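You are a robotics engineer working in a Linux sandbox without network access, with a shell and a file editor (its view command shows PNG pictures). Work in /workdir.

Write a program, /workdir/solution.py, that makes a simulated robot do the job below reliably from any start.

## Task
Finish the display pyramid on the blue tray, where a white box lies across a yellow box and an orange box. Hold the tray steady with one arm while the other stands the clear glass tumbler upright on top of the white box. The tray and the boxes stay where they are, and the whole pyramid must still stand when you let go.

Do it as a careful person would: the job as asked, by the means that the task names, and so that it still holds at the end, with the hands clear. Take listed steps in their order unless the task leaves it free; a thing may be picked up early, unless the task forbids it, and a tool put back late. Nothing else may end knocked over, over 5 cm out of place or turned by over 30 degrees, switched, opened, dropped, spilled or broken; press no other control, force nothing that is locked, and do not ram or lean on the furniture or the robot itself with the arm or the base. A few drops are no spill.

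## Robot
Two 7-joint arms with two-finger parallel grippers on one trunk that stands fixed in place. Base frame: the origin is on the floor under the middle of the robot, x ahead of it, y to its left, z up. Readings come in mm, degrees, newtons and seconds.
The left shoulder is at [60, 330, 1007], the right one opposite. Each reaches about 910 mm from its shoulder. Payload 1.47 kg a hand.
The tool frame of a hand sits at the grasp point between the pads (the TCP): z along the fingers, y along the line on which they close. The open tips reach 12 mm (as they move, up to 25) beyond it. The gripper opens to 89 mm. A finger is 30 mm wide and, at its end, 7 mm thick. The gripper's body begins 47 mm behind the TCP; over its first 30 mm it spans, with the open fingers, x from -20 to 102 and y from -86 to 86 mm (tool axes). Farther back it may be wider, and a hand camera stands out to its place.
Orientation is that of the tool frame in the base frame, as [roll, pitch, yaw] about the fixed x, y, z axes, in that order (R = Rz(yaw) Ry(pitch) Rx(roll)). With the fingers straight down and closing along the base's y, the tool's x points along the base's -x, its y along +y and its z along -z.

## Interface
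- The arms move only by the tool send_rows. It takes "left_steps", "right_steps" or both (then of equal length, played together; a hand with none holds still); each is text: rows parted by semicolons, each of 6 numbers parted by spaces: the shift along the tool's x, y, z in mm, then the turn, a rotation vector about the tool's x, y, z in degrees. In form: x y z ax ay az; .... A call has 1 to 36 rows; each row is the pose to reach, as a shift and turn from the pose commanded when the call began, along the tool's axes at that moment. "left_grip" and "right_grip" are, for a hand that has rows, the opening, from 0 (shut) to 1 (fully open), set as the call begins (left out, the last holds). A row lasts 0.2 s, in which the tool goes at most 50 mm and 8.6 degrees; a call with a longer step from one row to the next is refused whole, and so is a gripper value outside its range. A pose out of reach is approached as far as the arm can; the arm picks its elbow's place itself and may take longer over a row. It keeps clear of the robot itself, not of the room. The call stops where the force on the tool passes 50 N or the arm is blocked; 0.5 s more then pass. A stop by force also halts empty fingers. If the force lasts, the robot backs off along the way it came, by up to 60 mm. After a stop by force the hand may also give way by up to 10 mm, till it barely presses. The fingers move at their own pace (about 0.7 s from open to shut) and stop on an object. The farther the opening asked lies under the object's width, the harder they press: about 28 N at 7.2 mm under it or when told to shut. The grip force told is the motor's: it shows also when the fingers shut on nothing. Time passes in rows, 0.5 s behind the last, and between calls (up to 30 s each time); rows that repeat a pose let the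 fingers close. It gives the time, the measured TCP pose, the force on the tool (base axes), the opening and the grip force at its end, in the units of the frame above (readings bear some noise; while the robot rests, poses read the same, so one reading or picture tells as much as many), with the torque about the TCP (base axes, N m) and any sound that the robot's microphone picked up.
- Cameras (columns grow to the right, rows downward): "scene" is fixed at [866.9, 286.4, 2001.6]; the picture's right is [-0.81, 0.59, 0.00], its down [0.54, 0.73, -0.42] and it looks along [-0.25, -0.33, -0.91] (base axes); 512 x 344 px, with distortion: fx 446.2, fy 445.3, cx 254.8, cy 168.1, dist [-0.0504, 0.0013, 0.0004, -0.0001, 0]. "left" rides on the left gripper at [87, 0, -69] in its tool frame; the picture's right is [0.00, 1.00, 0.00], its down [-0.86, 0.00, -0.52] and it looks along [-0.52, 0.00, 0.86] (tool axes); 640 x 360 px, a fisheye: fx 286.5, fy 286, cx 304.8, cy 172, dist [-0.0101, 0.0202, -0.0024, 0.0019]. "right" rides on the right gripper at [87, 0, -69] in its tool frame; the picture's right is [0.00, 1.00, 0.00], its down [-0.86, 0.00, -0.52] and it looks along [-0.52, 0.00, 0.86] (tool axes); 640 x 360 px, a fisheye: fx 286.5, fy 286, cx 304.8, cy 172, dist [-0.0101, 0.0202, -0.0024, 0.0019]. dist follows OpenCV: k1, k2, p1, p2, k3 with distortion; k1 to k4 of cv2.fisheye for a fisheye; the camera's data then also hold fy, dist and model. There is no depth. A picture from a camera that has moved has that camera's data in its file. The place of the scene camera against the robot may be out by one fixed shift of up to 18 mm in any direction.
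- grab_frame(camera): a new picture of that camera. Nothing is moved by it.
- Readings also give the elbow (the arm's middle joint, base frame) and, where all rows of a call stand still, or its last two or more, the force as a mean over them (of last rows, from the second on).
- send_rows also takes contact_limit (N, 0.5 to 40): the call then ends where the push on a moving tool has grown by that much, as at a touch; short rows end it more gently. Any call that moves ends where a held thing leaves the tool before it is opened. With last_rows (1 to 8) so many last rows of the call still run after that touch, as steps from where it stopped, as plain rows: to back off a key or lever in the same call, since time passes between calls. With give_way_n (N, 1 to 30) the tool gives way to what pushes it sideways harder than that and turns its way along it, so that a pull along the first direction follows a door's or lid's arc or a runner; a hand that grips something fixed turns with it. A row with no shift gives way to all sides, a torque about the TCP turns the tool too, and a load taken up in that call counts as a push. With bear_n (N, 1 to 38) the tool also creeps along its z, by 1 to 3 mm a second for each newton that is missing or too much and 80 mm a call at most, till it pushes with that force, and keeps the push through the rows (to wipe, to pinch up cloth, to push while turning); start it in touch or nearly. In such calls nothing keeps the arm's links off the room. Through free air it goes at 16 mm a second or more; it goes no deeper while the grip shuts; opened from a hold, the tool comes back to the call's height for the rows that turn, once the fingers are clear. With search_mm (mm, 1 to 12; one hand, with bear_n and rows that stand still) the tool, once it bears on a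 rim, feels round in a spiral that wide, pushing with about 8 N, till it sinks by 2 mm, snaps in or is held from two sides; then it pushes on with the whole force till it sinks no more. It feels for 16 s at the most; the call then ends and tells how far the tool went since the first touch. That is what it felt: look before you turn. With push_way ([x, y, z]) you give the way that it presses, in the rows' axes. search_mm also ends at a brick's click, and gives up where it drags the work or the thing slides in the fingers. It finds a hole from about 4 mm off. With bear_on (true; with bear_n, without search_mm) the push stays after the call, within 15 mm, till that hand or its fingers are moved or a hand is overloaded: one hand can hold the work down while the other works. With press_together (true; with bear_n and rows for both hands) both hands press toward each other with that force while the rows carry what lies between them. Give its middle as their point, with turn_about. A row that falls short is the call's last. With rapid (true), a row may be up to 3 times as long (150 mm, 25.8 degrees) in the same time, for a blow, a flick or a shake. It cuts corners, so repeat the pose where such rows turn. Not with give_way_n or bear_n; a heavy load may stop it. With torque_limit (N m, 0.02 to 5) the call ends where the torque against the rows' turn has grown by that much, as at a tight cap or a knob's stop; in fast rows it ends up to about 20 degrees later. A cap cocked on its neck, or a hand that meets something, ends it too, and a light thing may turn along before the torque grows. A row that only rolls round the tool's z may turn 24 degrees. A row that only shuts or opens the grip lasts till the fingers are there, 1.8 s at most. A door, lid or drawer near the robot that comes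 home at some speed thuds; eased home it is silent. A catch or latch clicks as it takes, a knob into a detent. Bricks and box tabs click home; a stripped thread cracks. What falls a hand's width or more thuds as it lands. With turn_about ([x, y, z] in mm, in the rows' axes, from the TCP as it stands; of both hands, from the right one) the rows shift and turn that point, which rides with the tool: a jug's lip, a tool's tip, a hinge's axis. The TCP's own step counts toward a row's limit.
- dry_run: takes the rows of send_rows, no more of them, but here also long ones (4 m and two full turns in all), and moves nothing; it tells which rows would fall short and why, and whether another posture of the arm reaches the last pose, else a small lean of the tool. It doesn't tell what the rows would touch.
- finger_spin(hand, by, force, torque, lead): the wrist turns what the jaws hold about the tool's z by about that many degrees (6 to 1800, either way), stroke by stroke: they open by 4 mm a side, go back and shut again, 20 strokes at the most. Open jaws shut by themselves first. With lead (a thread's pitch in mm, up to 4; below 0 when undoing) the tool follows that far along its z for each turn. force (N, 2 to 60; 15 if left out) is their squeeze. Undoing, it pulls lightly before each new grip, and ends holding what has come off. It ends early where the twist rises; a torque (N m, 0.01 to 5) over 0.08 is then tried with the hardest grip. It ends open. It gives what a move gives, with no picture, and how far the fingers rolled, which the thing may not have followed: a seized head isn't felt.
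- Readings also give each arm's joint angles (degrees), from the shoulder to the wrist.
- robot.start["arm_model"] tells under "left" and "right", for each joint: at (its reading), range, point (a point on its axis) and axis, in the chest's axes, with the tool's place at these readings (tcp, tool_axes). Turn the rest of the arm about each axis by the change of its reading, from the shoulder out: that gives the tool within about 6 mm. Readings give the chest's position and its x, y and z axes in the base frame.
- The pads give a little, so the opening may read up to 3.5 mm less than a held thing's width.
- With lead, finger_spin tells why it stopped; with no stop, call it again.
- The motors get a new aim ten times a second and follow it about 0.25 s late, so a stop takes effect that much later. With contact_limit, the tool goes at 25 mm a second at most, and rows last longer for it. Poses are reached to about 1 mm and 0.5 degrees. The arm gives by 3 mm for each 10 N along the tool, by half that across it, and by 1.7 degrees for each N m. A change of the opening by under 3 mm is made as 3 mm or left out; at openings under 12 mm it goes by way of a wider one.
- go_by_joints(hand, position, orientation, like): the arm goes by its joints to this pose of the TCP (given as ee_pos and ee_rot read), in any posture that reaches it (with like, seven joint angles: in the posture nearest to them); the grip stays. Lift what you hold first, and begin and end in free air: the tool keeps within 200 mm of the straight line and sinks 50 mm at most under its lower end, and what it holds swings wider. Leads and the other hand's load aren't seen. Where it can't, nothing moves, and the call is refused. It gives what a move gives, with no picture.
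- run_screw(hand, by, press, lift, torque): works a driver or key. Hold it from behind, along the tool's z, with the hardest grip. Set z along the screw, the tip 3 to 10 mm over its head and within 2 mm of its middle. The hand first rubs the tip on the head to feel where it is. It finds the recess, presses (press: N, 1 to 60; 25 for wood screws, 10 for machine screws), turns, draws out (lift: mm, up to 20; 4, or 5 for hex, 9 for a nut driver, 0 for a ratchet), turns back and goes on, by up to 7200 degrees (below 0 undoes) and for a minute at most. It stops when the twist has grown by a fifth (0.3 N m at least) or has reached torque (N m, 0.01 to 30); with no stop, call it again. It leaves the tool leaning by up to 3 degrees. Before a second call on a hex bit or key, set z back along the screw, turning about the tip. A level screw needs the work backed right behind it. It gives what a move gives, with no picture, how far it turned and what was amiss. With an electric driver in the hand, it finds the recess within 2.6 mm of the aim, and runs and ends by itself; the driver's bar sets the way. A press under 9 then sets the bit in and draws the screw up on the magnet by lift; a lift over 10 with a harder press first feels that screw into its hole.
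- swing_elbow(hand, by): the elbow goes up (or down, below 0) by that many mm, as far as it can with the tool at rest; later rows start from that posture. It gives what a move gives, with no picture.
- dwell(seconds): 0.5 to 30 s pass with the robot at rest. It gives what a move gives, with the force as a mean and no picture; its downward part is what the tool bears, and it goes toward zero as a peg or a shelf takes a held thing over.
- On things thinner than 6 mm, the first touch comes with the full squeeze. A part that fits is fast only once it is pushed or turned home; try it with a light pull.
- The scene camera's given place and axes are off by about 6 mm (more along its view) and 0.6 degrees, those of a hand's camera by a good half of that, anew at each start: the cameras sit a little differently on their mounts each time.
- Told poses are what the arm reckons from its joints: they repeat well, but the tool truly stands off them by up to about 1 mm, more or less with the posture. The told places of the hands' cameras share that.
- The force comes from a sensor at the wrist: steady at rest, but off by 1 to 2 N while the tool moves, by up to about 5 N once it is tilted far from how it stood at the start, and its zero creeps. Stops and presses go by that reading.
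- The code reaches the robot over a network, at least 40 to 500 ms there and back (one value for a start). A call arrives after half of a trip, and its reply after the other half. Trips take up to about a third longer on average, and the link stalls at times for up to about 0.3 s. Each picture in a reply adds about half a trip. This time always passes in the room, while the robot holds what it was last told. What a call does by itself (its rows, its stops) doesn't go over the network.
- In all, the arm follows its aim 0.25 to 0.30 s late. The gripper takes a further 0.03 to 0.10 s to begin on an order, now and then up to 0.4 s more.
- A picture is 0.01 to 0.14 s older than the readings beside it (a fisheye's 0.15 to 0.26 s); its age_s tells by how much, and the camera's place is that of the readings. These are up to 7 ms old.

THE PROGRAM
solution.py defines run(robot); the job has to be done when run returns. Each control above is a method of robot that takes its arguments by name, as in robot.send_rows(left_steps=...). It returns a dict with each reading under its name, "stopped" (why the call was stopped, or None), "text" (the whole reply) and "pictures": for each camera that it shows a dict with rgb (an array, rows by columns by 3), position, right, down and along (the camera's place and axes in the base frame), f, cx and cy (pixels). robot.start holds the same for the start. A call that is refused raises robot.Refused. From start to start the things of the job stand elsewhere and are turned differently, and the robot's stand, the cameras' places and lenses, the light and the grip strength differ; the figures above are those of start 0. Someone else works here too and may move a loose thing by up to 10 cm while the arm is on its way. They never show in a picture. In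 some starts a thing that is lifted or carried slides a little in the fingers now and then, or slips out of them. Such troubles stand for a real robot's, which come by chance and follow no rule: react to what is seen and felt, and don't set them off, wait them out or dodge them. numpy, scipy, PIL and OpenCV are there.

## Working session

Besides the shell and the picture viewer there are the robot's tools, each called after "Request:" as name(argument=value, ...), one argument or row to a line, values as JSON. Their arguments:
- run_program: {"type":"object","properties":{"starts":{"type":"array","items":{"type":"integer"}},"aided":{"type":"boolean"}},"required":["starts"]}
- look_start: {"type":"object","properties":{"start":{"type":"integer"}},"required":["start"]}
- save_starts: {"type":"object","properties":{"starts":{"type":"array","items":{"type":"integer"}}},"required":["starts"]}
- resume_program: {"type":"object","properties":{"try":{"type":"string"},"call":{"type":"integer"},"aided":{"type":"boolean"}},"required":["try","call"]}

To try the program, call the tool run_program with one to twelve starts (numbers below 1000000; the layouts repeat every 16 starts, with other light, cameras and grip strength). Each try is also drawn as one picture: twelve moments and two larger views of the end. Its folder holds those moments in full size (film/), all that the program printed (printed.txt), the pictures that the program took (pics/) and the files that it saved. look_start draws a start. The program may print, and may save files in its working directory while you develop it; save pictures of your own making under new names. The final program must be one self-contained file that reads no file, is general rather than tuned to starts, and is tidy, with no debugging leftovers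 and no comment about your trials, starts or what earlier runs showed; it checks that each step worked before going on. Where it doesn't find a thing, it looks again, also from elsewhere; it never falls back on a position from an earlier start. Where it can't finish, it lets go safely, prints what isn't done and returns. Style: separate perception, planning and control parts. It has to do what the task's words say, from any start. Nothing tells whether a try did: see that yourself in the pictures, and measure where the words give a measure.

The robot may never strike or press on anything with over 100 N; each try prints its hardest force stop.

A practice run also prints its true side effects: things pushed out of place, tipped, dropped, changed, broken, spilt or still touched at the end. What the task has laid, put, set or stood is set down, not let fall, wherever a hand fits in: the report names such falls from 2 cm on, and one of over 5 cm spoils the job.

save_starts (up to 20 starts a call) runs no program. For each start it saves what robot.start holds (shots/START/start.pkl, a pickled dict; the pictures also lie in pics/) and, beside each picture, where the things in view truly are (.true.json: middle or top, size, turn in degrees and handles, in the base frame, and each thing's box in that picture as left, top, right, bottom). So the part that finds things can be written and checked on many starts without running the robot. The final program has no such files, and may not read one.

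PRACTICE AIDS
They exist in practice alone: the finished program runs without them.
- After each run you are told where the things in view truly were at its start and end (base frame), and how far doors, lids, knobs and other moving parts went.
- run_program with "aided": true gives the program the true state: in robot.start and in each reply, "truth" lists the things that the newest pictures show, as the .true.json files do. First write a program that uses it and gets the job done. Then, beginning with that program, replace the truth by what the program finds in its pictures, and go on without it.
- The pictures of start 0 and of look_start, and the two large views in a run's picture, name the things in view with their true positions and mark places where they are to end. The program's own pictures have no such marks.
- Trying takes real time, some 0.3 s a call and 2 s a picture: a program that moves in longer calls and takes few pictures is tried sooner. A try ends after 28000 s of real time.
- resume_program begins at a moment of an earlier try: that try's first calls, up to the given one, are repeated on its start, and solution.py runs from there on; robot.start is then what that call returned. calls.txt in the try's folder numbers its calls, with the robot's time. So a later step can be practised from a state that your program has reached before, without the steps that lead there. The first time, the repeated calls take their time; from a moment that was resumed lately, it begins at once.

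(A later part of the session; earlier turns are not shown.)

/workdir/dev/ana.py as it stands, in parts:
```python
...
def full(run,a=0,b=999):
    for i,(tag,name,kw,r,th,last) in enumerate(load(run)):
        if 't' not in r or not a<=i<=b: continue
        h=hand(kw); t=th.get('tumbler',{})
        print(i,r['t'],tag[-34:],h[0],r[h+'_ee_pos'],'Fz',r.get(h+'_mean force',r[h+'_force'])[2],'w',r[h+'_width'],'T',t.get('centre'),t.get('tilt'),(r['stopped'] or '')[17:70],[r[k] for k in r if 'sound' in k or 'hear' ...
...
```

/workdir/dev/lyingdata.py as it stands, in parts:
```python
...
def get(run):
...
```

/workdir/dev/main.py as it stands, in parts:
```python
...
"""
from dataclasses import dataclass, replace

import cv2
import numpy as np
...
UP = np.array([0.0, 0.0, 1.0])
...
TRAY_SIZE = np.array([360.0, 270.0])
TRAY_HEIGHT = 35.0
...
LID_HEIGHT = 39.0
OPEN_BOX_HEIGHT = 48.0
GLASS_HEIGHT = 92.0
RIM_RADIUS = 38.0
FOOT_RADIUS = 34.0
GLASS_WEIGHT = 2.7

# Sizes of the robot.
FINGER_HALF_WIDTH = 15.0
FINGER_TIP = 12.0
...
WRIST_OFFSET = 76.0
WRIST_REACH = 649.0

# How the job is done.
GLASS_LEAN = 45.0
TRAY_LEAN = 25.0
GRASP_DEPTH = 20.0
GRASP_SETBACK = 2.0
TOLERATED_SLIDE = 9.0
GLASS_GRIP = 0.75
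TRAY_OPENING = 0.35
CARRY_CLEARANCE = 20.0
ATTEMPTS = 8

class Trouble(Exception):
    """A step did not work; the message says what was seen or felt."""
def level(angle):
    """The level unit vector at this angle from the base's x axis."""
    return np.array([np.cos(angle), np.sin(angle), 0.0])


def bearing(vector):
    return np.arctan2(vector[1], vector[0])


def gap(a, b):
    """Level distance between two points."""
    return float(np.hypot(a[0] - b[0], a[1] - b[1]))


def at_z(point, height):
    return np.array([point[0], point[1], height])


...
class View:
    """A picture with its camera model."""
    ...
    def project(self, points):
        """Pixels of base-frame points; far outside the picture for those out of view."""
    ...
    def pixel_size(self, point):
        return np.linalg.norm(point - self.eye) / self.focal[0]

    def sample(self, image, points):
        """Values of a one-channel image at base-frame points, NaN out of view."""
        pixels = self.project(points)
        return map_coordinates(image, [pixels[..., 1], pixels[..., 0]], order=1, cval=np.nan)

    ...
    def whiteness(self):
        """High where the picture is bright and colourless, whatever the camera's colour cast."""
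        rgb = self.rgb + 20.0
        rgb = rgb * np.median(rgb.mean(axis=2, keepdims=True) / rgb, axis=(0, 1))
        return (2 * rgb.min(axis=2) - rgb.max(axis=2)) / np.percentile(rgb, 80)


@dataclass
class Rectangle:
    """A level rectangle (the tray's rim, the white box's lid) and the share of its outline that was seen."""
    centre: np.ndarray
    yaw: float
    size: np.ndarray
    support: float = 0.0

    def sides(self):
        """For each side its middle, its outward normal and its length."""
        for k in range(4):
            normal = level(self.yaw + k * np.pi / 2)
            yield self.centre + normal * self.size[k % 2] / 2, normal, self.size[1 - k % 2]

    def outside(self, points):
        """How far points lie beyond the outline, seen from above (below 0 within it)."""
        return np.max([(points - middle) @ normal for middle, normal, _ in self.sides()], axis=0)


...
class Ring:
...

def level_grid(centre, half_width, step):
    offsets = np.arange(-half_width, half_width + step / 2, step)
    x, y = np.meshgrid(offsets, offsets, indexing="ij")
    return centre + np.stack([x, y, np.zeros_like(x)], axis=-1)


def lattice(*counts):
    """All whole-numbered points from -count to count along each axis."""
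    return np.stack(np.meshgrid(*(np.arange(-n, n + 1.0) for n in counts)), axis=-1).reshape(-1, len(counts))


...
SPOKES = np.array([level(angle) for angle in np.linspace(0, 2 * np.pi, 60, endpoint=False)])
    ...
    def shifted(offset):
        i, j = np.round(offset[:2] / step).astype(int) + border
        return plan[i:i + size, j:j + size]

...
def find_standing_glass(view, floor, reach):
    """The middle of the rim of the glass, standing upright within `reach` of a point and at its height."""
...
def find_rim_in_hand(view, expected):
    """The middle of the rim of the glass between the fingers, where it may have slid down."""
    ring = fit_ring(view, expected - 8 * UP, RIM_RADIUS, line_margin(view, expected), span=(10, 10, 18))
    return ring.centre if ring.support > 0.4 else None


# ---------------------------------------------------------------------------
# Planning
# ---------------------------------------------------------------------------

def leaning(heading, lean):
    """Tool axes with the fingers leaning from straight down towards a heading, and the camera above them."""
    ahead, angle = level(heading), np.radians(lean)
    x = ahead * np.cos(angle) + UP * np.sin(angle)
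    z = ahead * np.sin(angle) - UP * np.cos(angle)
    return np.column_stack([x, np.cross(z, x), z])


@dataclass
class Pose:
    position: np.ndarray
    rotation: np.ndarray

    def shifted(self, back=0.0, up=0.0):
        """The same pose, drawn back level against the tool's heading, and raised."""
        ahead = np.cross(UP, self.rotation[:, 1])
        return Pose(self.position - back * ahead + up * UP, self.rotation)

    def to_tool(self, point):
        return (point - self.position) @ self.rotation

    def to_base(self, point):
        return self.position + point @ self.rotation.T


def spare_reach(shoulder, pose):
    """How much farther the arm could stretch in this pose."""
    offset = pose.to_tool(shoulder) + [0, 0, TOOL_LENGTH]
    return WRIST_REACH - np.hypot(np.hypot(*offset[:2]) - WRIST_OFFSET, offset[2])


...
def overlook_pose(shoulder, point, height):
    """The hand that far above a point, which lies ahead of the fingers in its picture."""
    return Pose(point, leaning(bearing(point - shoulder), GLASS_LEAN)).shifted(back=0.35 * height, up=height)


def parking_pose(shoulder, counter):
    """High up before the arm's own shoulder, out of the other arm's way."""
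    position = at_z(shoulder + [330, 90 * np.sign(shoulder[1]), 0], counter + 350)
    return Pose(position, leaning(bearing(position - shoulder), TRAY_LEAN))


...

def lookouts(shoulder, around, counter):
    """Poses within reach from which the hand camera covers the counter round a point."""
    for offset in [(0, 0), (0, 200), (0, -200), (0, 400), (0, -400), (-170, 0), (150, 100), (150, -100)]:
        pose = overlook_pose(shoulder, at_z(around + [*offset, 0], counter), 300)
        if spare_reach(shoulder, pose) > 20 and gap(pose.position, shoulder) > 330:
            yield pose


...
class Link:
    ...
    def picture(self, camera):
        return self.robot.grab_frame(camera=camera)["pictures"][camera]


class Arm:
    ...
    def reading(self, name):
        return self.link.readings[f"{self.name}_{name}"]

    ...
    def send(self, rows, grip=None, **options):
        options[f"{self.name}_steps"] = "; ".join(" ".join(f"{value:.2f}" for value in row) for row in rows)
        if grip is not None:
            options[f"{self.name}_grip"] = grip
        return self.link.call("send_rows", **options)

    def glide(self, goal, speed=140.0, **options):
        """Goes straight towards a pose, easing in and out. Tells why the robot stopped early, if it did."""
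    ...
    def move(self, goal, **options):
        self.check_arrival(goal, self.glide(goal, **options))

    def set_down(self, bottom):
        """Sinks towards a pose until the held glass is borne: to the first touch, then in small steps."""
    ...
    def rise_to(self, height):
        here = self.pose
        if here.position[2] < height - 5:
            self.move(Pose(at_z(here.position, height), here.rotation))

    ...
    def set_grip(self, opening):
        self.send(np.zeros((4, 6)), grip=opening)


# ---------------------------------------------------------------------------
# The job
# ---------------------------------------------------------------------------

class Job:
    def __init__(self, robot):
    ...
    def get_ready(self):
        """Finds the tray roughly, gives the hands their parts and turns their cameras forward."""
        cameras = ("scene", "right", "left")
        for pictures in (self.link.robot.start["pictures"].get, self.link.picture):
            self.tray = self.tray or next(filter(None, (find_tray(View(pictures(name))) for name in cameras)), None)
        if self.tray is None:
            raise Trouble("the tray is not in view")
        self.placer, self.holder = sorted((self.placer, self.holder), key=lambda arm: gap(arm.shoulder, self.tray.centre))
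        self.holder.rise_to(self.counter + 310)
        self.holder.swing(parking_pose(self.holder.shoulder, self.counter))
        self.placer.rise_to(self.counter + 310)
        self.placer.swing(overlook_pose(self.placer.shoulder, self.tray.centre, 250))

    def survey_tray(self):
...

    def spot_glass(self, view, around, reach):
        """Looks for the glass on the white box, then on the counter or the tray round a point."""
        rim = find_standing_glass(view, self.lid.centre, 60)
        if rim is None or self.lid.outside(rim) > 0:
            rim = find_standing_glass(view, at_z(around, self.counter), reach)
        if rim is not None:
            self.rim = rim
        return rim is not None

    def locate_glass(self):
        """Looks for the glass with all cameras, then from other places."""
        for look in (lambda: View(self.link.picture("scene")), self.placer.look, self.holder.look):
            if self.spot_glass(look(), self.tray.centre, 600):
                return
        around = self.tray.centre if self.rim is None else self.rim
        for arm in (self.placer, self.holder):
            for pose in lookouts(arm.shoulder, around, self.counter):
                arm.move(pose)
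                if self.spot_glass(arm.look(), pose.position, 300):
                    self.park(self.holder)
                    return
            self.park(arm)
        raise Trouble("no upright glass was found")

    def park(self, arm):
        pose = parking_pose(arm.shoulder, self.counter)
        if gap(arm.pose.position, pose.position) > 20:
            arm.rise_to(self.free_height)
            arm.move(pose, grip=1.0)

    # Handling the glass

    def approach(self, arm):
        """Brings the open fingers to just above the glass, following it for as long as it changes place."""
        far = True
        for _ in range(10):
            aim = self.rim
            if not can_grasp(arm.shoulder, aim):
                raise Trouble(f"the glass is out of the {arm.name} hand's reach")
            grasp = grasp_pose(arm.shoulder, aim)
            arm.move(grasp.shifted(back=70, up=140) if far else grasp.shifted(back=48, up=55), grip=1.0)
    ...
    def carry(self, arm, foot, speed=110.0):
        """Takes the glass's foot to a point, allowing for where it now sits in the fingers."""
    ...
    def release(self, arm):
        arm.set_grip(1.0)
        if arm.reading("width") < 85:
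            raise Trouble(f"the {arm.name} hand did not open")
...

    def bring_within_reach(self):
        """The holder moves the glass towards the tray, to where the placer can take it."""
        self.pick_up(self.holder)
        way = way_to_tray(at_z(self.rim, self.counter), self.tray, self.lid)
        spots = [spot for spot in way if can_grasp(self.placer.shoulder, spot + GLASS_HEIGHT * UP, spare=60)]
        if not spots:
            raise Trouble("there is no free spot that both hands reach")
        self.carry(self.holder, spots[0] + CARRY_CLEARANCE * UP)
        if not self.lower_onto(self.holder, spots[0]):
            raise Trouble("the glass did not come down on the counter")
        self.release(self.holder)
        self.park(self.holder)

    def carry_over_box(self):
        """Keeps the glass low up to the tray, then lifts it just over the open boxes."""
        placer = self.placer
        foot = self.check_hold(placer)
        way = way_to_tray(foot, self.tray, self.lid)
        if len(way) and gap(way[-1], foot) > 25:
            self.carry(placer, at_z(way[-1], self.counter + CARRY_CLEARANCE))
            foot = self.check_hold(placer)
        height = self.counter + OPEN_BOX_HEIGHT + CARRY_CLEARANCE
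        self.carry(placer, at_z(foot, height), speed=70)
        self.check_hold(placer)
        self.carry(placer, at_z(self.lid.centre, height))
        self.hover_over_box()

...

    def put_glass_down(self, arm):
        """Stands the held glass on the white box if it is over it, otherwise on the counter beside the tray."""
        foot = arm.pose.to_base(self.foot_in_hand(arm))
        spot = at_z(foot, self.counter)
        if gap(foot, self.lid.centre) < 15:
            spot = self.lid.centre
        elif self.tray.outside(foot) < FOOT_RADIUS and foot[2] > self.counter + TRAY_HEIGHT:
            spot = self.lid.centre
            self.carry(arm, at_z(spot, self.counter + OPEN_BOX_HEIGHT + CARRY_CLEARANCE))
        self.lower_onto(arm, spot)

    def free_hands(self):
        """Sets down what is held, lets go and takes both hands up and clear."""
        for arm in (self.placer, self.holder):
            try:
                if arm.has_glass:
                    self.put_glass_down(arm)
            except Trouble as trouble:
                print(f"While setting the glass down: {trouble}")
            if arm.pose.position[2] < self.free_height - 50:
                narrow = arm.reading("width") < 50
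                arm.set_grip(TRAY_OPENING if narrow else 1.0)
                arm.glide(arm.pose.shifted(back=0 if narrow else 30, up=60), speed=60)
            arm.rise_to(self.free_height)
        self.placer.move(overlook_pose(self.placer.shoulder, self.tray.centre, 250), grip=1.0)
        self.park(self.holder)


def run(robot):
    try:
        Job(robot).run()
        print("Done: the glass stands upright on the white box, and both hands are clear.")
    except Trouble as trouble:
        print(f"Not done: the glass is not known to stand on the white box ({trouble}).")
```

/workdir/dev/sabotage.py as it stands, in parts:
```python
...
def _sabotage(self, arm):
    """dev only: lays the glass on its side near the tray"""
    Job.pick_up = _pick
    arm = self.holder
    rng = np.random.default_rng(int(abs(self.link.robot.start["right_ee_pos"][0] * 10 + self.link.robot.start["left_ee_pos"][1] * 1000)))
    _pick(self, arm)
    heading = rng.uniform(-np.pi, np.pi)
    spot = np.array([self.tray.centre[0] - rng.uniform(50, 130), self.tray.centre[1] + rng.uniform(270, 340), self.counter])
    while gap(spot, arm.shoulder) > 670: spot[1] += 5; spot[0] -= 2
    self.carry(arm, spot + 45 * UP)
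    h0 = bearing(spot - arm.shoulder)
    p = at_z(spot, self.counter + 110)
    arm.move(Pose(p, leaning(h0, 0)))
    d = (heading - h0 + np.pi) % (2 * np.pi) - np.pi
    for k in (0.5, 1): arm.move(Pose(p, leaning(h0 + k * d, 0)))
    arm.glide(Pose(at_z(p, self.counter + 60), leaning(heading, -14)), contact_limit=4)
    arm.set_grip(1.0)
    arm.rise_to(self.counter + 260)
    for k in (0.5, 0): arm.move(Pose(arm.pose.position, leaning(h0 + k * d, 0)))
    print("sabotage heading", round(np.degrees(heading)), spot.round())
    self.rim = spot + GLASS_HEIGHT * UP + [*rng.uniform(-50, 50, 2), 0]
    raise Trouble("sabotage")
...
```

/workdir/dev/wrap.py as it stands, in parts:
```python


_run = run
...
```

View /workdir/dev/lying.png

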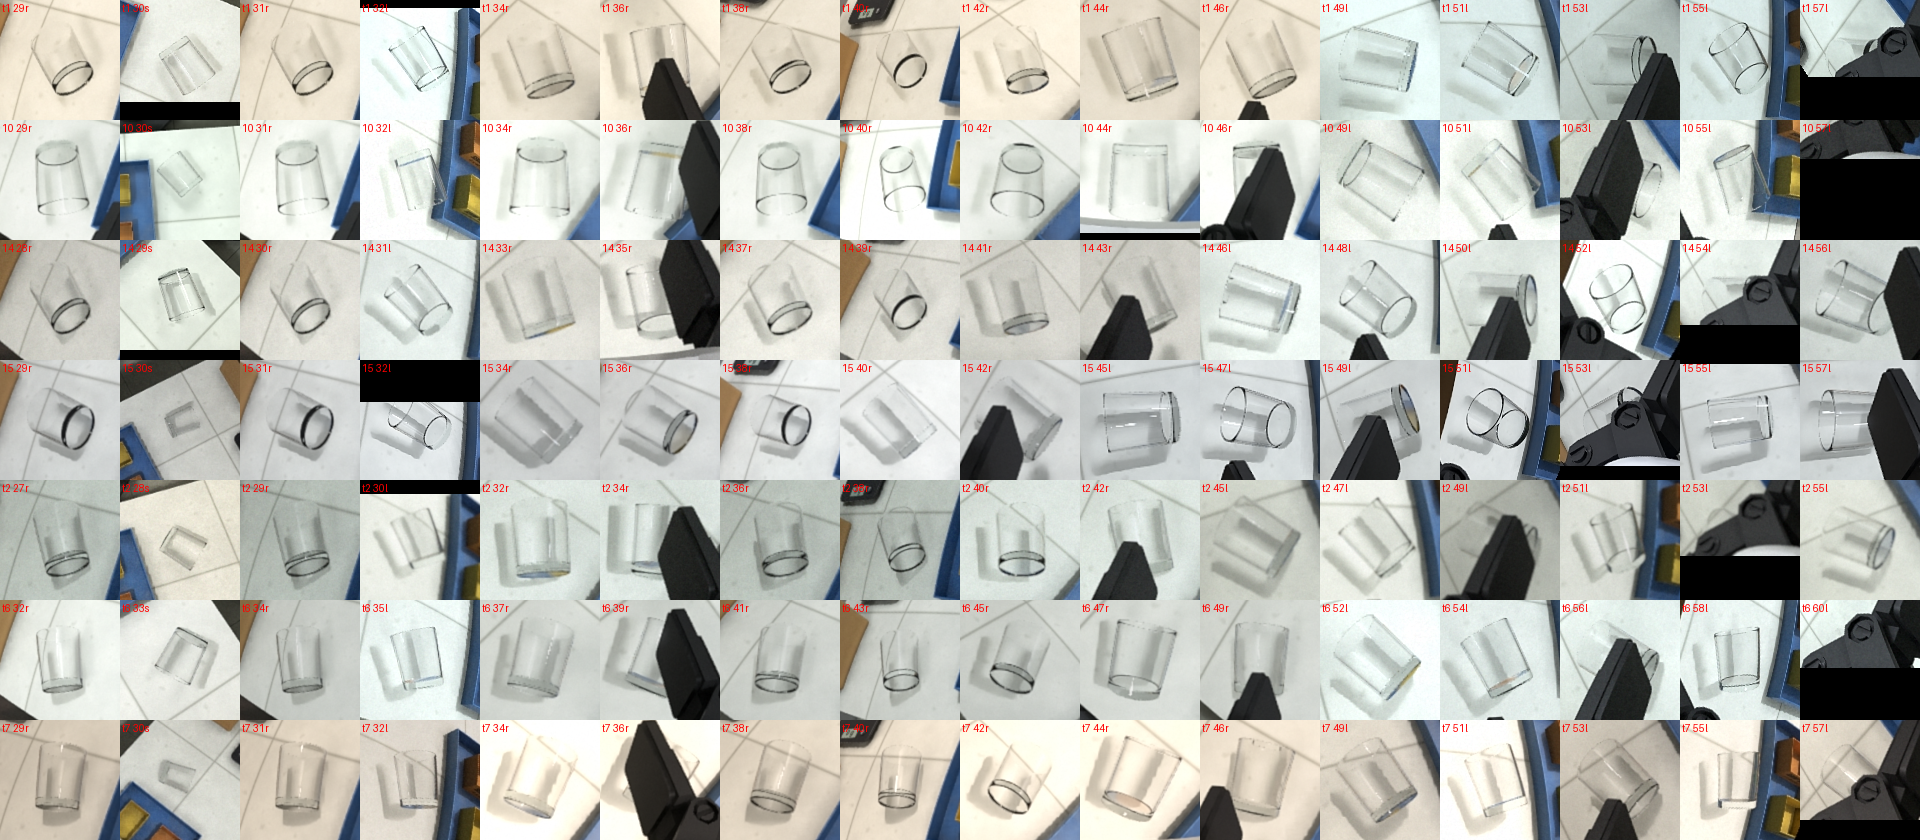

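```bash
cd /workdir && cat > dev/t6.py <<'EOF'
import sys,time; sys.path.insert(0,'/workdir/dev')
from lyingdata import *
from main import *
TAPER=np.arctan(6/92)
def template(n=20):
    pts=[]
    for h,r in ((92,38.5),(11,32),(0,33)):
        a=np.linspace(0,2*np.pi,n,endpoint=False)+h
        pts.append(np.c_[np.full(n,h-46.),r*np.cos(a),r*np.sin(a)])
    P=np.vstack(pts)
    return Rotation.from_rotvec([0,-TAPER,0]).apply(P)+[0,0,37]
T=template()
def outline(places,counter):
    x,y,h=places.T[:,:,None]
    return np.stack([x+T[:,0]*np.cos(h)-T[:,1]*np.sin(h),y+T[:,0]*np.sin(h)+T[:,1]*np.cos(h),counter+T[:,2]+0*x],-1)
def lines(v,blur):
    g=cv2.GaussianBlur(v.log_grey,(0,0),0.7)
    d=cv2.morphologyEx(g,cv2.MORPH_BLACKHAT,np.ones((7,7),np.uint8))
    d=d/(d+0.15)
    return cv2.GaussianBlur(d,(0,0),blur)-cv2.GaussianBlur(d,(0,0),4*blur+2)
def find(views,around,reach,dbg=False):
    n=int(reach/8)
    places=np.r_[around[:2],0]+lattice(n,n,10)*[8,8,np.radians(17)]
    for step,keep in ((8,150),(3,20),(1,1)):
        if step<8: places=(places[:,None]+lattice(1,1,1)*[step,step,np.radians(2*step)]).reshape(-1,3)
        pts=outline(places,around[2])
        sc=np.mean([np.nan_to_num(v.sample(lines(v,max(.5,step/3/v.pixel_size(around))),pts)).mean(axis=1) for v in views],axis=0)
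        o=np.argsort(-sc)[:keep]
        if step==1:
            b=places[o[0]]; far=(np.hypot(*(places[:,:2]-b[:2]).T)>25)|(np.cos(places[:,2]-b[2])<.8)
            return b,sc[o[0]],sc[far].max() if far.any() else 0
        places=places[o]
if __name__=='__main__':
  for run in sorted(glob.glob('/workdir/runs/009_*'))+['/workdir/runs/007_start22']:
    V,th=get(run)
    if not V: continue
    t=np.array(V[0][4]['centre']); V=V[:19]
    for name,vs in (('first3',V[1:4]),('left',V[1:4]+[x for x in V[4:] if x[2]=='left'][:4]),('all',V[1:])):
        t0=time.time(); b,s,s2=find([x[3] for x in vs],np.r_[t[:2]+[43,-61],720],160)
        print(run[-8:],name,len(vs),'err',b[:2]-t[:2],'h',round(np.degrees(b[2])),f'{s:.3f} {s2:.3f} {time.time()-t0:.1f}s')
EOF
python3 dev/t6.py
```

```text
9_start1 first3 3 err [1. 1.] h 57 0.116 0.082 0.9s
9_start1 left 7 err [1. 0.] h 57 0.123 0.070 1.5s
9_start1 all 18 err [ 2. -1.] h 55 0.116 0.066 3.7s
_start10 first3 3 err [2. 2.] h -145 0.068 0.061 0.6s
_start10 left 7 err [2. 0.] h -145 0.088 0.047 1.4s
_start10 all 18 err [2. 1.] h -145 0.081 0.048 3.5s
_start14 first3 3 err [-2. -2.] h 64 0.077 0.070 0.7s
_start14 left 7 err [-1.  1.] h 64 0.092 0.074 1.5s
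_start14 all 16 err [1. 2.] h 64 0.077 0.057 3.4s
_start15 first3 3 err [1. 1.] h 85 0.117 0.083 0.7s
_start15 left 7 err [0. 1.] h 85 0.159 0.000 1.4s
_start15 all 16 err [0. 1.] h 85 0.119 0.059 3.1s
9_start2 first3 3 err [  82. -218.] h -87 0.071 0.071 0.6s
9_start2 left 7 err [3. 2.] h 38 0.073 0.046 1.4s
9_start2 all 17 err [3. 1.] h 40 0.067 0.045 3.3s
9_start6 first3 3 err [-70. -34.] h -153 0.064 0.061 0.6s
9_start6 left 7 err [2. 3.] h 30 0.079 0.059 1.4s
9_start6 all 17 err [2. 3.] h 28 0.074 0.058 3.3s
9_start7 first3 3 err [  84. -214.] h 93 0.075 0.074 0.6s
9_start7 left 7 err [0. 4.] h 19 0.066 0.060 1.3s
9_start7 all 17 err [1. 3.] h 19 0.060 0.048 3.3s
_start22 first3 3 err [2. 3.] h 96 0.166 0.102 0.6s
_start22 left 7 err [2. 2.] h 96 0.158 0.074 1.3s
_start22 all 18 err [1. 2.] h 96 0.130 0.069 3.4s
```

```bash
cd /workdir && cat > dev/t7.py <<'EOF'
from t6 import *
def oriented(v,pts):
    px=v.project(pts).reshape(len(pts),3,-1,2)
    tan=np.roll(px,1,2)-np.roll(px,-1,2)
    nrm=tan[...,::-1]*[1,-1]/(np.linalg.norm(tan,axis=-1,keepdims=True)+1e-6)
    img=cv2.GaussianBlur(v.log_grey,(0,0),0.7)
    a,o,b=(map_coordinates(img,np.moveaxis((px+k*2.5*nrm)[...,::-1],-1,0),order=1,cval=np.nan) for k in(-1,0,1))
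    d=np.nan_to_num(np.minimum(a,b)-o).clip(0)
    return (d/(d+0.1)).mean(axis=(1,2))
def find2(views,around,reach,tray=None):
    n=int(reach/8)
    places=np.r_[around[:2],0]+lattice(n,n,10)*[8,8,np.radians(17)]
    pts=outline(places,around[2])
    sc=np.mean([np.nan_to_num(v.sample(lines(v,max(.5,8/3/v.pixel_size(around))),pts)).mean(axis=1) for v in views],axis=0)
    places=places[np.argsort(-sc)[:300]]
    for step,keep in ((3,60),(1.5,30),(.7,1)):
        places=(places[:,None]+lattice(1,1,1)*[step,step,np.radians(2*step)]).reshape(-1,3)
        pts=outline(places,around[2])
        sc=np.mean([oriented(v,pts) for v in views],axis=0)
        o=np.argsort(-sc)[:keep]
        if step==3:
            b=places[o[0]]; far=(np.hypot(*(places[:,:2]-b[:2]).T)>25)|(np.cos(places[:,2]-b[2])<.8); s2=(sc[o[0]],sc[far].max() if far.any() else 0)
        places=places[o]
    return places[0],sc[o[0]],s2
if __name__=='__main__':
  for run in sorted(glob.glob('/workdir/runs/009_*'))+['/workdir/runs/007_start22']:
    V,th=get(run)
    if not V: continue
    t=np.array(V[0][4]['centre']); V=V[:19]
    for name,vs in (('left',V[1:4]+[x for x in V[4:] if x[2]=='left'][:4]),('all',V[1:])):
        t0=time.time(); b,s,s2=find2([x[3] for x in vs],np.r_[t[:2]+[43,-61],720],160)
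        neg=[find2([x[3] for x in vs],np.r_[t[:2]+d,720],120)[1] for d in ([0,220],[220,0],[0,-220])]
        print(run[-8:],name,len(vs),'err',b[:2]-t[:2],'h',round(np.degrees(b[2])),f'{s:.3f} coarse {s2[0]:.3f} {s2[1]:.3f} neg',' '.join(f'{x:.3f}' for x in neg))
EOF
cd dev && python3 t7.py
```

```text
9_start1 left 7 err [ 1.5 -0.5] h 57 0.223 coarse 0.200 0.147 neg 0.058 0.066 0.121
9_start1 all 18 err [ 2.3 -0.7] h 56 0.202 coarse 0.182 0.141 neg 0.061 0.048 0.085
_start10 left 7 err [ 2.2 -1.2] h -145 0.151 coarse 0.127 0.101 neg 0.065 0.087 0.120
_start10 all 18 err [3.  0.7] h -145 0.133 coarse 0.121 0.095 neg 0.061 0.061 0.077
_start14 left 7 err [-0.8  0. ] h 64 0.175 coarse 0.157 0.138 neg 0.068 0.062 0.097
_start14 all 16 err [1.5 3.7] h 65 0.141 coarse 0.125 0.123 neg 0.053 0.054 0.074
_start15 left 7 err [0.  0.7] h 85 0.255 coarse 0.247 0.151 neg 0.068 0.061 0.125
_start15 all 16 err [0.2 0.7] h 85 0.188 coarse 0.180 0.116 neg 0.063 0.064 0.104
9_start2 left 7 err [2.3 1.5] h 39 0.132 coarse 0.118 0.093 neg 0.063 0.103 0.113
9_start2 all 17 err [2.3 0.8] h 39 0.133 coarse 0.120 0.091 neg 0.054 0.065 0.071
9_start6 left 7 err [2.2 1.5] h 29 0.138 coarse 0.122 0.106 neg 0.060 0.071 0.099
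9_start6 all 17 err [1.5 3. ] h 30 0.141 coarse 0.122 0.099 neg 0.047 0.057 0.083
9_start7 left 7 err [0.  3.7] h 18 0.129 coarse 0.115 0.095 neg 0.064 0.080 0.111
9_start7 all 17 err [3.  3.8] h 17 0.106 coarse 0.105 0.091 neg 0.061 0.059 0.080
_start22 left 7 err [2.2 1.5] h 96 0.275 coarse 0.237 0.136 neg 0.067 0.072 0.131
_start22 all 18 err [1.5 2.3] h 96 0.220 coarse 0.203 0.132 neg 0.060 0.062 0.094
```

```bash
cd /workdir && cat > dev/t8.py <<'EOF'
from t6 import *
def find3(views,around,reach,tray,flip=None):
    n=int(reach/8)
    places=np.r_[around[:2],0]+lattice(n,n,10)*[8,8,np.radians(17)]
    places=places[tray.outside(places*[1,1,0])>30]
    if flip is not None: places=places[np.cos(places[:,2]-flip)<0]
    for step,keep in ((8,150),(3,20),(1,1)):
        if step<8: places=(places[:,None]+lattice(1,1,1)*[step,step,np.radians(2*step)]).reshape(-1,3)
        pts=outline(places,around[2])
        sc=np.mean([np.nan_to_num(v.sample(lines(v,max(.5,step/3/v.pixel_size(around))),pts)).mean(axis=1) for v in views],axis=0)
        o=np.argsort(-sc)[:keep]; places=places[o]
    return places[0],sc[o[0]]
for run in sorted(glob.glob('/workdir/runs/009_*'))+['/workdir/runs/007_start22']:
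    V,th=get(run)
    if not V: continue
    tray=Rectangle(np.array(th['stock tray']['centre'])+[0,0,18],np.pi/2,TRAY_SIZE)
    t=np.array(V[0][4]['centre']); V=V[:19]
    for name,vs in (('left',V[1:4]+[x for x in V[4:] if x[2]=='left'][:4]),('all',V[1:])):
        vs=[x[3] for x in vs]
        b,s=find3(vs,np.r_[t[:2]+[43,-61],720],160,tray)
        fl=find3(vs,np.r_[t[:2],720],20,tray,b[2])[1]
        neg=[find3(vs,np.r_[t[:2]+d,720],120,tray)[1] for d in ([0,220],[220,0],[-220,0],[220,220])]
        print(run[-8:],name,len(vs),'err',b[:2]-t[:2],'h',round(np.degrees(b[2])),f'{s:.3f} flip {fl:.3f} neg',' '.join(f'{x:.3f}' for x in neg))
EOF
cd dev && python3 t8.py
```

```text
9_start1 left 7 err [1. 0.] h 57 0.123 flip 0.037 neg 0.028 0.032 0.027 0.033
9_start1 all 18 err [ 2. -1.] h 55 0.116 flip 0.037 neg 0.028 0.029 0.017 0.032
_start10 left 7 err [2. 0.] h -145 0.088 flip 0.040 neg 0.038 0.030 0.028 0.042
_start10 all 18 err [2. 1.] h -145 0.081 flip 0.032 neg 0.035 0.023 0.016 0.036
_start14 left 7 err [-1.  1.] h 64 0.092 flip 0.042 neg 0.025 0.034 0.035 0.037
_start14 all 16 err [1. 2.] h 64 0.077 flip 0.033 neg 0.031 0.026 0.024 0.036
_start15 left 7 err [0. 1.] h 85 0.159 flip 0.054 neg 0.039 0.033 0.026 0.049
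_start15 all 16 err [0. 1.] h 85 0.119 flip 0.042 neg 0.029 0.028 0.018 0.028
9_start2 left 7 err [3. 2.] h 38 0.073 flip 0.039 neg 0.032 0.031 0.027 0.043
9_start2 all 17 err [3. 1.] h 40 0.067 flip 0.033 neg 0.027 0.024 0.016 0.027
9_start6 left 7 err [2. 3.] h 30 0.079 flip 0.038 neg 0.024 0.043 0.026 0.031
9_start6 all 17 err [2. 3.] h 28 0.074 flip 0.027 neg 0.024 0.027 0.018 0.033
9_start7 left 7 err [0. 4.] h 19 0.066 flip 0.029 neg 0.033 0.033 0.030 0.039
9_start7 all 17 err [1. 3.] h 19 0.060 flip 0.031 neg 0.031 0.025 0.020 0.031
_start22 left 7 err [2. 2.] h 96 0.158 flip 0.053 neg 0.025 0.037 0.024 0.042
_start22 all 18 err [1. 2.] h 96 0.130 flip 0.042 neg 0.024 0.030 0.021 0.039
```

```bash
cd /workdir && cp dev/main.py dev/main_v2.py && python3 - <<'EOF'
s=open('dev/main.py').read()
def rep(a,b,n=1):
    global s
    assert s.count(a)==n,(a,s.count(a))
    s=s.replace(a,b)

rep('''from dataclasses import dataclass, replace
''','''from dataclasses import dataclass, replace
from itertools import product
''')
rep('''GLASS_WEIGHT = 2.7
''','''GLASS_WEIGHT = 2.7
GLASS_TAPER = np.radians(3.7)
GLASS_LINES = ((92.0, 38.5), (11.0, 32.0), (0.0, 33.0))  # height and radius of its rim, inner floor and foot
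''')
rep('''WRIST_REACH = 649.0
''','''WRIST_REACH = 649.0
HAND_CORNERS = np.array([(x, side * y, z) for side in (-1, 1) for x, y, z in (
    (-15, 53, 12), (15, 53, 12), (-20, 86, -47), (20, 86, -47), (102, 40, -47), (102, 40, -77))], float)
''')
rep('''TRAY_LEAN = 25.0
''','''TRAY_LEAN = 25.0
RIGHTING_LEAN = 66.0
''')
rep('ATTEMPTS = 8','ATTEMPTS = 12')

rep('''        return (2 * rgb.min(axis=2) - rgb.max(axis=2)) / np.percentile(rgb, 80)
''','''        return (2 * rgb.min(axis=2) - rgb.max(axis=2)) / np.percentile(rgb, 80)

    def dark_lines(self, blur):
        """High on thin dark lines, and zero on average in cluttered as in plain parts of the picture."""
        grey = cv2.GaussianBlur(self.log_grey, (0, 0), 0.7)
        depth = cv2.morphologyEx(grey, cv2.MORPH_BLACKHAT, np.ones((7, 7), np.uint8))
        lines = depth / (depth + 0.15)
        return cv2.GaussianBlur(lines, (0, 0), blur) - cv2.GaussianBlur(lines, (0, 0), 4 * blur + 2)
''')

rep('''def level_grid(centre''','''@dataclass
class FallenGlass:
    """The glass on its side: the point of the counter under its middle, and the way from its foot to its rim."""
    place: np.ndarray
    heading: float


def level_grid(centre''')

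rep('''    return ring.centre if ring.support > 0.4 else None
''','''    return ring.centre if ring.support > 0.4 else None


def fallen_outlines(places, headings):
    """Points on the dark lines of a glass that lies on its side, for each of several places and headings."""
    upright = np.vstack([SPOKES[k::3] * radius + (height - GLASS_HEIGHT / 2) * UP
                         for k, (height, radius) in enumerate(GLASS_LINES)])
    ahead, across, up = Rotation.from_euler("y", np.pi / 2 - GLASS_TAPER).apply(upright).T
    cos, sin = np.cos(headings)[:, None], np.sin(headings)[:, None]
    offsets = np.broadcast_arrays(ahead * cos - across * sin, ahead * sin + across * cos, up + RIM_RADIUS - 1)
    return places[:, None] + np.stack(offsets, axis=-1)


def find_fallen_glass(views, guess, reach, tray):
    """The glass lying beside the tray within `reach` of a guess, where its lines match all views best."""
    trials = np.array([[*guess.place, guess.heading]])
    for step, counts, kept in ((8, (reach // 8, reach // 8, 0, 11), 150), (3, (1, 1, 0, 1), 20), (1, (1, 1, 0, 1), 1)):
        trials = (trials[:, None] + lattice(*counts) * [step, step, 0, np.radians(2 * step)]).reshape(-1, 4)
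        trials = trials[tray.outside(trials[:, :3]) > FOOT_RADIUS - 5]
        if not len(trials):
            return None
        outlines = fallen_outlines(trials[:, :3], trials[:, 3])
        images = [view.dark_lines(max(0.5, step / 3 / view.pixel_size(guess.place))) for view in views]
        score = np.mean([np.nan_to_num(view.sample(image, outlines)).mean(axis=1)
                         for view, image in zip(views, images)], axis=0)
        trials = trials[np.argsort(-score)[:kept]]
    return FallenGlass(trials[0, :3], trials[0, 3]) if score.max() > 0.05 else None
''')

rep('''def leaning(heading, lean):
    """Tool axes with the fingers leaning from straight down towards a heading, and the camera above them."""
    ahead, angle = level(heading), np.radians(lean)
    x = ahead * np.cos(angle) + UP * np.sin(angle)
    z = ahead * np.sin(angle) - UP * np.cos(angle)
    return np.column_stack([x, np.cross(z, x), z])
''','''def leaning(heading, lean, bank=0.0):
    """Tool axes with the fingers leaning from straight down towards a heading, where the camera is as well."""
    return Rotation.from_euler("ZXY", [heading, np.radians(180 + bank), np.radians(lean)]).as_matrix()
''')

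rep('''def lookouts(shoulder''','''def is_clear(pose, tray):
    """Whether the open hand is above the counter, the tray's wall and the boxes."""
    corners = pose.to_base(HAND_CORNERS)
    beyond = tray.outside(corners)
    below = np.select([beyond < -30, beyond < 5], [OPEN_BOX_HEIGHT, TRAY_HEIGHT], 0.0)
    return np.all(corners[:, 2] > tray.centre[2] - TRAY_HEIGHT + below + 3)


@dataclass
class Righting:
    """How a fallen glass is stood up: a pose above it, the grasp, and the poses that turn it upright."""
    hover: Pose
    grasp: Pose
    swing: list


def plan_righting(shoulder, glass, tray):
    """Takes the glass near its rim, leaning as far towards its foot as reach and room allow."""
    point = glass.place + (GLASS_HEIGHT / 2 - GRASP_DEPTH) * level(glass.heading) + (RIM_RADIUS + 4) * UP
    for lean, bank in product((-20, -10, 0, 10), (0, 15, -15)):
        grasp = Pose(point, leaning(glass.heading, lean, bank))
        hover = Pose(point - 90 * leaning(glass.heading, 0, bank)[:, 2], grasp.rotation)
        if is_clear(grasp, tray) and min(spare_reach(shoulder, pose) for pose in (grasp, hover)) > 12:
            break
    else:
        raise Trouble("the fallen glass lies where the hand cannot take it")
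    held = grasp.to_tool(fallen_outlines(glass.place[None], np.array([glass.heading]))[0])
    outward = max(tray.sides(), key=lambda side: (point - side[0]) @ side[1])[1]
    spot = point + max(0.0, 95 - tray.outside(point)) * outward
    spot -= max(0.0, gap(spot, shoulder) - WRIST_REACH) * level(bearing(spot - shoulder))
    swing = [grasp.shifted(up=CARRY_CLEARANCE)]
    for attitude in np.linspace((glass.heading, lean, bank), (bearing(spot - shoulder), RIGHTING_LEAN, 0), 6):
        rotation = leaning(*attitude)
        swing.append(Pose(at_z(spot, glass.place[2] + CARRY_CLEARANCE - np.min(held @ rotation[2])), rotation))
    return Righting(hover, grasp, swing)


def lookouts(shoulder''')

a=s.index('    def spot_glass'); b=s.index('    def park(self')
s=s[:a]+'''    def spot_glass(self, view, around, reach):
        """Looks for the upright glass on the boxes, then on the counter or the tray round a point."""
        for base, height in ((self.lid, LID_HEIGHT), (self.tray, OPEN_BOX_HEIGHT)):
            rim = find_standing_glass(view, at_z(base.centre, self.counter + height), base.size[0] / 2)
            if rim is not None and base.outside(rim) < 0:
                break
        else:
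            rim = find_standing_glass(view, at_z(around, self.counter), reach)
        if rim is not None:
            self.rim = rim
        return rim is not None

    def locate_glass(self):
        """Looks for the glass with all cameras, then from other places."""
        views = []
        for look in (lambda: View(self.link.picture("scene")), self.placer.look, self.holder.look):
            views.append(look())
            if self.spot_glass(views[-1], self.tray.centre, 600):
                return
        around = at_z(self.tray.centre if self.rim is None else self.rim, self.counter)
        self.park(self.placer)
        for arm in sorted((self.placer, self.holder), key=lambda arm: gap(arm.shoulder, around)):
            found = self.search_with(arm, around, views)
            self.park(arm)
            if found:
                return
        raise Trouble("the glass was not found")

    def search_with(self, arm, around, views):
        """Looks round a point from several sides, and stands the glass up if it is seen to have fallen over."""
        for pose in lookouts(arm.shoulder, around, self.counter):
            arm.move(pose)
            views.append(arm.look())
            if self.spot_glass(views[-1], pose.position, 300):
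                return True
        fallen = find_fallen_glass(views, FallenGlass(around, bearing(around - arm.shoulder)), 280, self.tray)
        if fallen:
            self.stand_glass_up(arm, fallen)
        return fallen is not None

'''+s[b:]

rep('''    def bring_within_reach(self):''','''    def approach_fallen(self, arm, glass):
        """Brings the open fingers over the fallen glass until two looks agree, and gives the plan for it."""
        self.rim = glass.place + GLASS_HEIGHT * UP
        halfway = (glass.heading + bearing(glass.place - arm.shoulder)) / 2
        above = overlook_pose(arm.shoulder, glass.place, 230)
        arm.move(above, grip=1.0)
        arm.move(Pose(above.position, leaning(halfway, 0)))
        plan = plan_righting(arm.shoulder, glass, self.tray)
        arm.move(plan.hover.shifted(up=70))
        for _ in range(5):
            arm.move(plan.hover)
            before, glass = glass, find_fallen_glass([arm.look()], glass, 120, self.tray)
            if glass is None:
                raise Trouble("the fallen glass is no longer where it was seen")
            plan = plan_righting(arm.shoulder, glass, self.tray)
            if gap(glass.place, before.place) < 4 and abs(glass.heading - before.heading) < np.radians(7):
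                return plan
        raise Trouble("the fallen glass did not come to rest")

    def stand_glass_up(self, arm, glass):
        print("The glass has fallen over and is stood up again.")
        plan = self.approach_fallen(arm, glass)
        arm.move(plan.hover)
        arm.move(plan.grasp, contact_limit=5)
        arm.set_grip(GLASS_GRIP)
        for pose in plan.swing:
            if not arm.has_glass:
                raise Trouble("the fallen glass is not in the hand")
            arm.move(pose, speed=60)
        arm.empty_load = arm.load + GLASS_WEIGHT
        arm.set_down(arm.pose.shifted(up=-CARRY_CLEARANCE - 12))
        self.rim = at_z(arm.pose.position, self.counter + GLASS_HEIGHT)
        self.release(arm)
        if not self.spot_glass(arm.look(), self.rim, 100):
            raise Trouble("the fallen glass did not stay upright")

    def bring_within_reach(self):''')
rep("self.carry(placer, at_z(foot, height), speed=70)","self.carry(placer, at_z(foot, height), speed=30)")
open('dev/main.py','w').write(s)
EOF
cd dev && python3 - <<'EOF'
import main as M, main_v2 as V, numpy as np
print(np.abs(M.leaning(0.7,33)-V.leaning(0.7,33)).max(), M.leaning(0,0,15).round(2))
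from lyingdata import *
from main import *
import time
for run in sorted(glob.glob('/workdir/runs/009_*'))+['/workdir/runs/007_start22']:
    Vs,th=get(run)
    if not Vs: continue
    tray=Rectangle(np.array(th['stock tray']['centre'])+[0,0,18],np.pi/2,TRAY_SIZE)
    t=np.array(Vs[0][4]['centre']); Vs=Vs[:19]
    vs=[x[3] for x in Vs[1:4]+[x for x in Vs[4:] if x[2]=='left']]
    t0=time.time(); g=find_fallen_glass(vs,FallenGlass(np.r_[t[:2]+[43,-61],720],-0.3),280,tray)
    if not g: print(run,'none'); continue
    p=plan_righting(np.array([60,330,1007.]),g,tray)
    print(run[-8:],g.place-t,np.degrees(g.heading).round(),f'{time.time()-t0:.1f}s',Rotation.from_matrix(p.grasp.rotation).as_euler('ZXY',degrees=True),[round(spare_reach(np.array([60,330,1007.]),q)) for q in p.swing],p.swing[-1].position)
EOF
```

```text
2.220446049250313e-16 [[ 1.    0.    0.  ]
 [ 0.   -0.97  0.26]
 [ 0.   -0.26 -0.97]]
9_start1 [  1.   0. -38.] 57.0 5.2s [-123.2    0.   160. ] [29, 42, 68, 118, 179, 225, 224] [690.7 176.8 812.5]
_start10 [  2.   0. -38.] -145.0 4.6s [ 34.8   0.  160. ] [178, 195, 154, 165, 225, 292, 294] [593.7 125.  812.5]
_start14 [ -1.   1. -38.] 63.0 4.8s [-117.2    0.   160. ] [122, 122, 148, 198, 259, 303, 297] [622.9 250.1 812.5]
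_start15 [  1.   1. -38.] 85.0 5.1s [-95.2   0.  160. ] [37, 78, 72, 105, 167, 221, 224] [697.9 210.6 812.5]
9_start2 [  3.   1. -38.] 39.0 4.8s [-141.2   15.   160. ] [26, 66, 100, 144, 193, 227, 224] [687.1 162.7 812.9]
9_start6 [  2.   3. -38.] 29.0 4.9s [-151.2    0.   160. ] [79, 79, 135, 199, 259, 296, 288] [620.8 190.5 812.5]
9_start7 [  0.   3. -38.] 19.0 4.4s [-161.2   15.   160. ] [27, 34, 87, 143, 195, 228, 224] [681.5 143.2 812.9]
_start22 [  2.   2. -38.] 97.0 4.8s [-83.2   0.  160. ] [222, 222, 197, 219, 279, 340, 334] [571.9 208.8 812.5]
```

```bash
cd /workdir && python3 - <<'EOF'
s=open('dev/main.py').read()
def rep(a,b,n=1):
    global s
    assert s.count(a)==n,(a,s.count(a))
    s=s.replace(a,b)
rep('''            arm.move(pose, speed=60)
        arm.empty_load = arm.load + GLASS_WEIGHT
''','''            arm.move(pose, speed=60)
            arm.empty_load = arm.load + GLASS_WEIGHT
''')
rep('''        arm.move(plan.grasp, contact_limit=5)
        arm.set_grip(GLASS_GRIP)
''','''        arm.move(plan.grasp, contact_limit=5)
        arm.close_on_glass()
''')
rep('''        arm.empty_load = arm.load
        arm.set_grip(GLASS_GRIP)
''','''        arm.close_on_glass()
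''')
rep('''        self.send(np.zeros((4, 6)), grip=opening)
''','''        self.send(np.zeros((4, 6)), grip=opening)

    def close_on_glass(self):
        self.empty_load = self.load
        self.set_grip(GLASS_GRIP)
        if not self.has_glass:
            raise Trouble("the fingers did not close on the glass")
''')
rep('''            if not arm.has_glass:
                raise Trouble("the fallen glass is not in the hand")
            arm.move(pose, speed=60)
''','''            arm.move(pose, speed=60)
            if not arm.has_glass:
                raise Trouble("the glass slipped out of the fingers")
''')
rep('''        self.holder.rise_to(self.counter + 310)
        self.holder.swing(parking_pose(self.holder.shoulder, self.counter))
        self.placer.rise_to(self.counter + 310)
        self.placer.swing(overlook_pose(self.placer.shoulder, self.tray.centre, 250))
''','''        self.take_up_posts()

    def take_up_posts(self):
        """Parks the holder and brings the placer's camera over the tray."""
        self.holder.rise_to(self.counter + 310)
        self.holder.swing(parking_pose(self.holder.shoulder, self.counter))
        self.placer.rise_to(self.counter + 310)
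        self.placer.swing(overlook_pose(self.placer.shoulder, self.tray.centre, 250))
''')
a=s.index('    def put_glass_down'); b=s.index('def run(robot)')
s=s[:a]+'''    def put_glass_down(self, arm):
        """Sets the held glass down: on the white box if it hangs over the tray, otherwise where it is."""
        here = arm.pose.position
        hangs_over_tray = self.tray.outside(here) < FOOT_RADIUS and here[2] > self.counter + GLASS_HEIGHT + 15
        if hangs_over_tray and gap(here, self.lid.centre) > 15:
            self.carry(arm, at_z(self.lid.centre, self.counter + OPEN_BOX_HEIGHT + CARRY_CLEARANCE))
        arm.set_down(Pose(at_z(arm.pose.position, self.counter + FOOT_RADIUS), arm.pose.rotation))

    def let_go(self, arm):
        """Sets down what the hand holds, opens it and takes it up and clear."""
        if arm.has_glass:
            try:
                self.put_glass_down(arm)
            except Trouble as trouble:
                print(f"While setting the glass down: {trouble}")
        if arm.pose.position[2] < self.free_height - 50:
            narrow = arm.reading("width") < 50
            arm.set_grip(TRAY_OPENING if narrow else 1.0)
            arm.glide(arm.pose.shifted(back=0 if narrow else 20, up=60), speed=60)
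            arm.glide(Pose(at_z(arm.pose.position, self.free_height), arm.pose.rotation))
        if arm.reading("width") < 85:
            arm.set_grip(1.0)

    def free_hands(self):
        for arm in (self.placer, self.holder):
            self.let_go(arm)
        self.take_up_posts()


'''+s[b:]
open('dev/main.py','w').write(s)
EOF
sed -i 's/arm.glide(Pose(at_z(p, self.counter + 60), leaning(heading, -14)), contact_limit=4)/arm.glide(Pose(at_z(p, self.counter + 100), leaning(heading, -19))); arm.glide(Pose(at_z(p, self.counter + 55), leaning(heading, -19)), contact_limit=4)/; s/> 670/> 640/' dev/sabotage.py
sed 's/^ATTEMPTS = 12/ATTEMPTS = 4/' dev/main.py | cat - dev/sabotage.py dev/wrap.py > solution.py && python3 -c "import solution"
```

```text
(no output)
```

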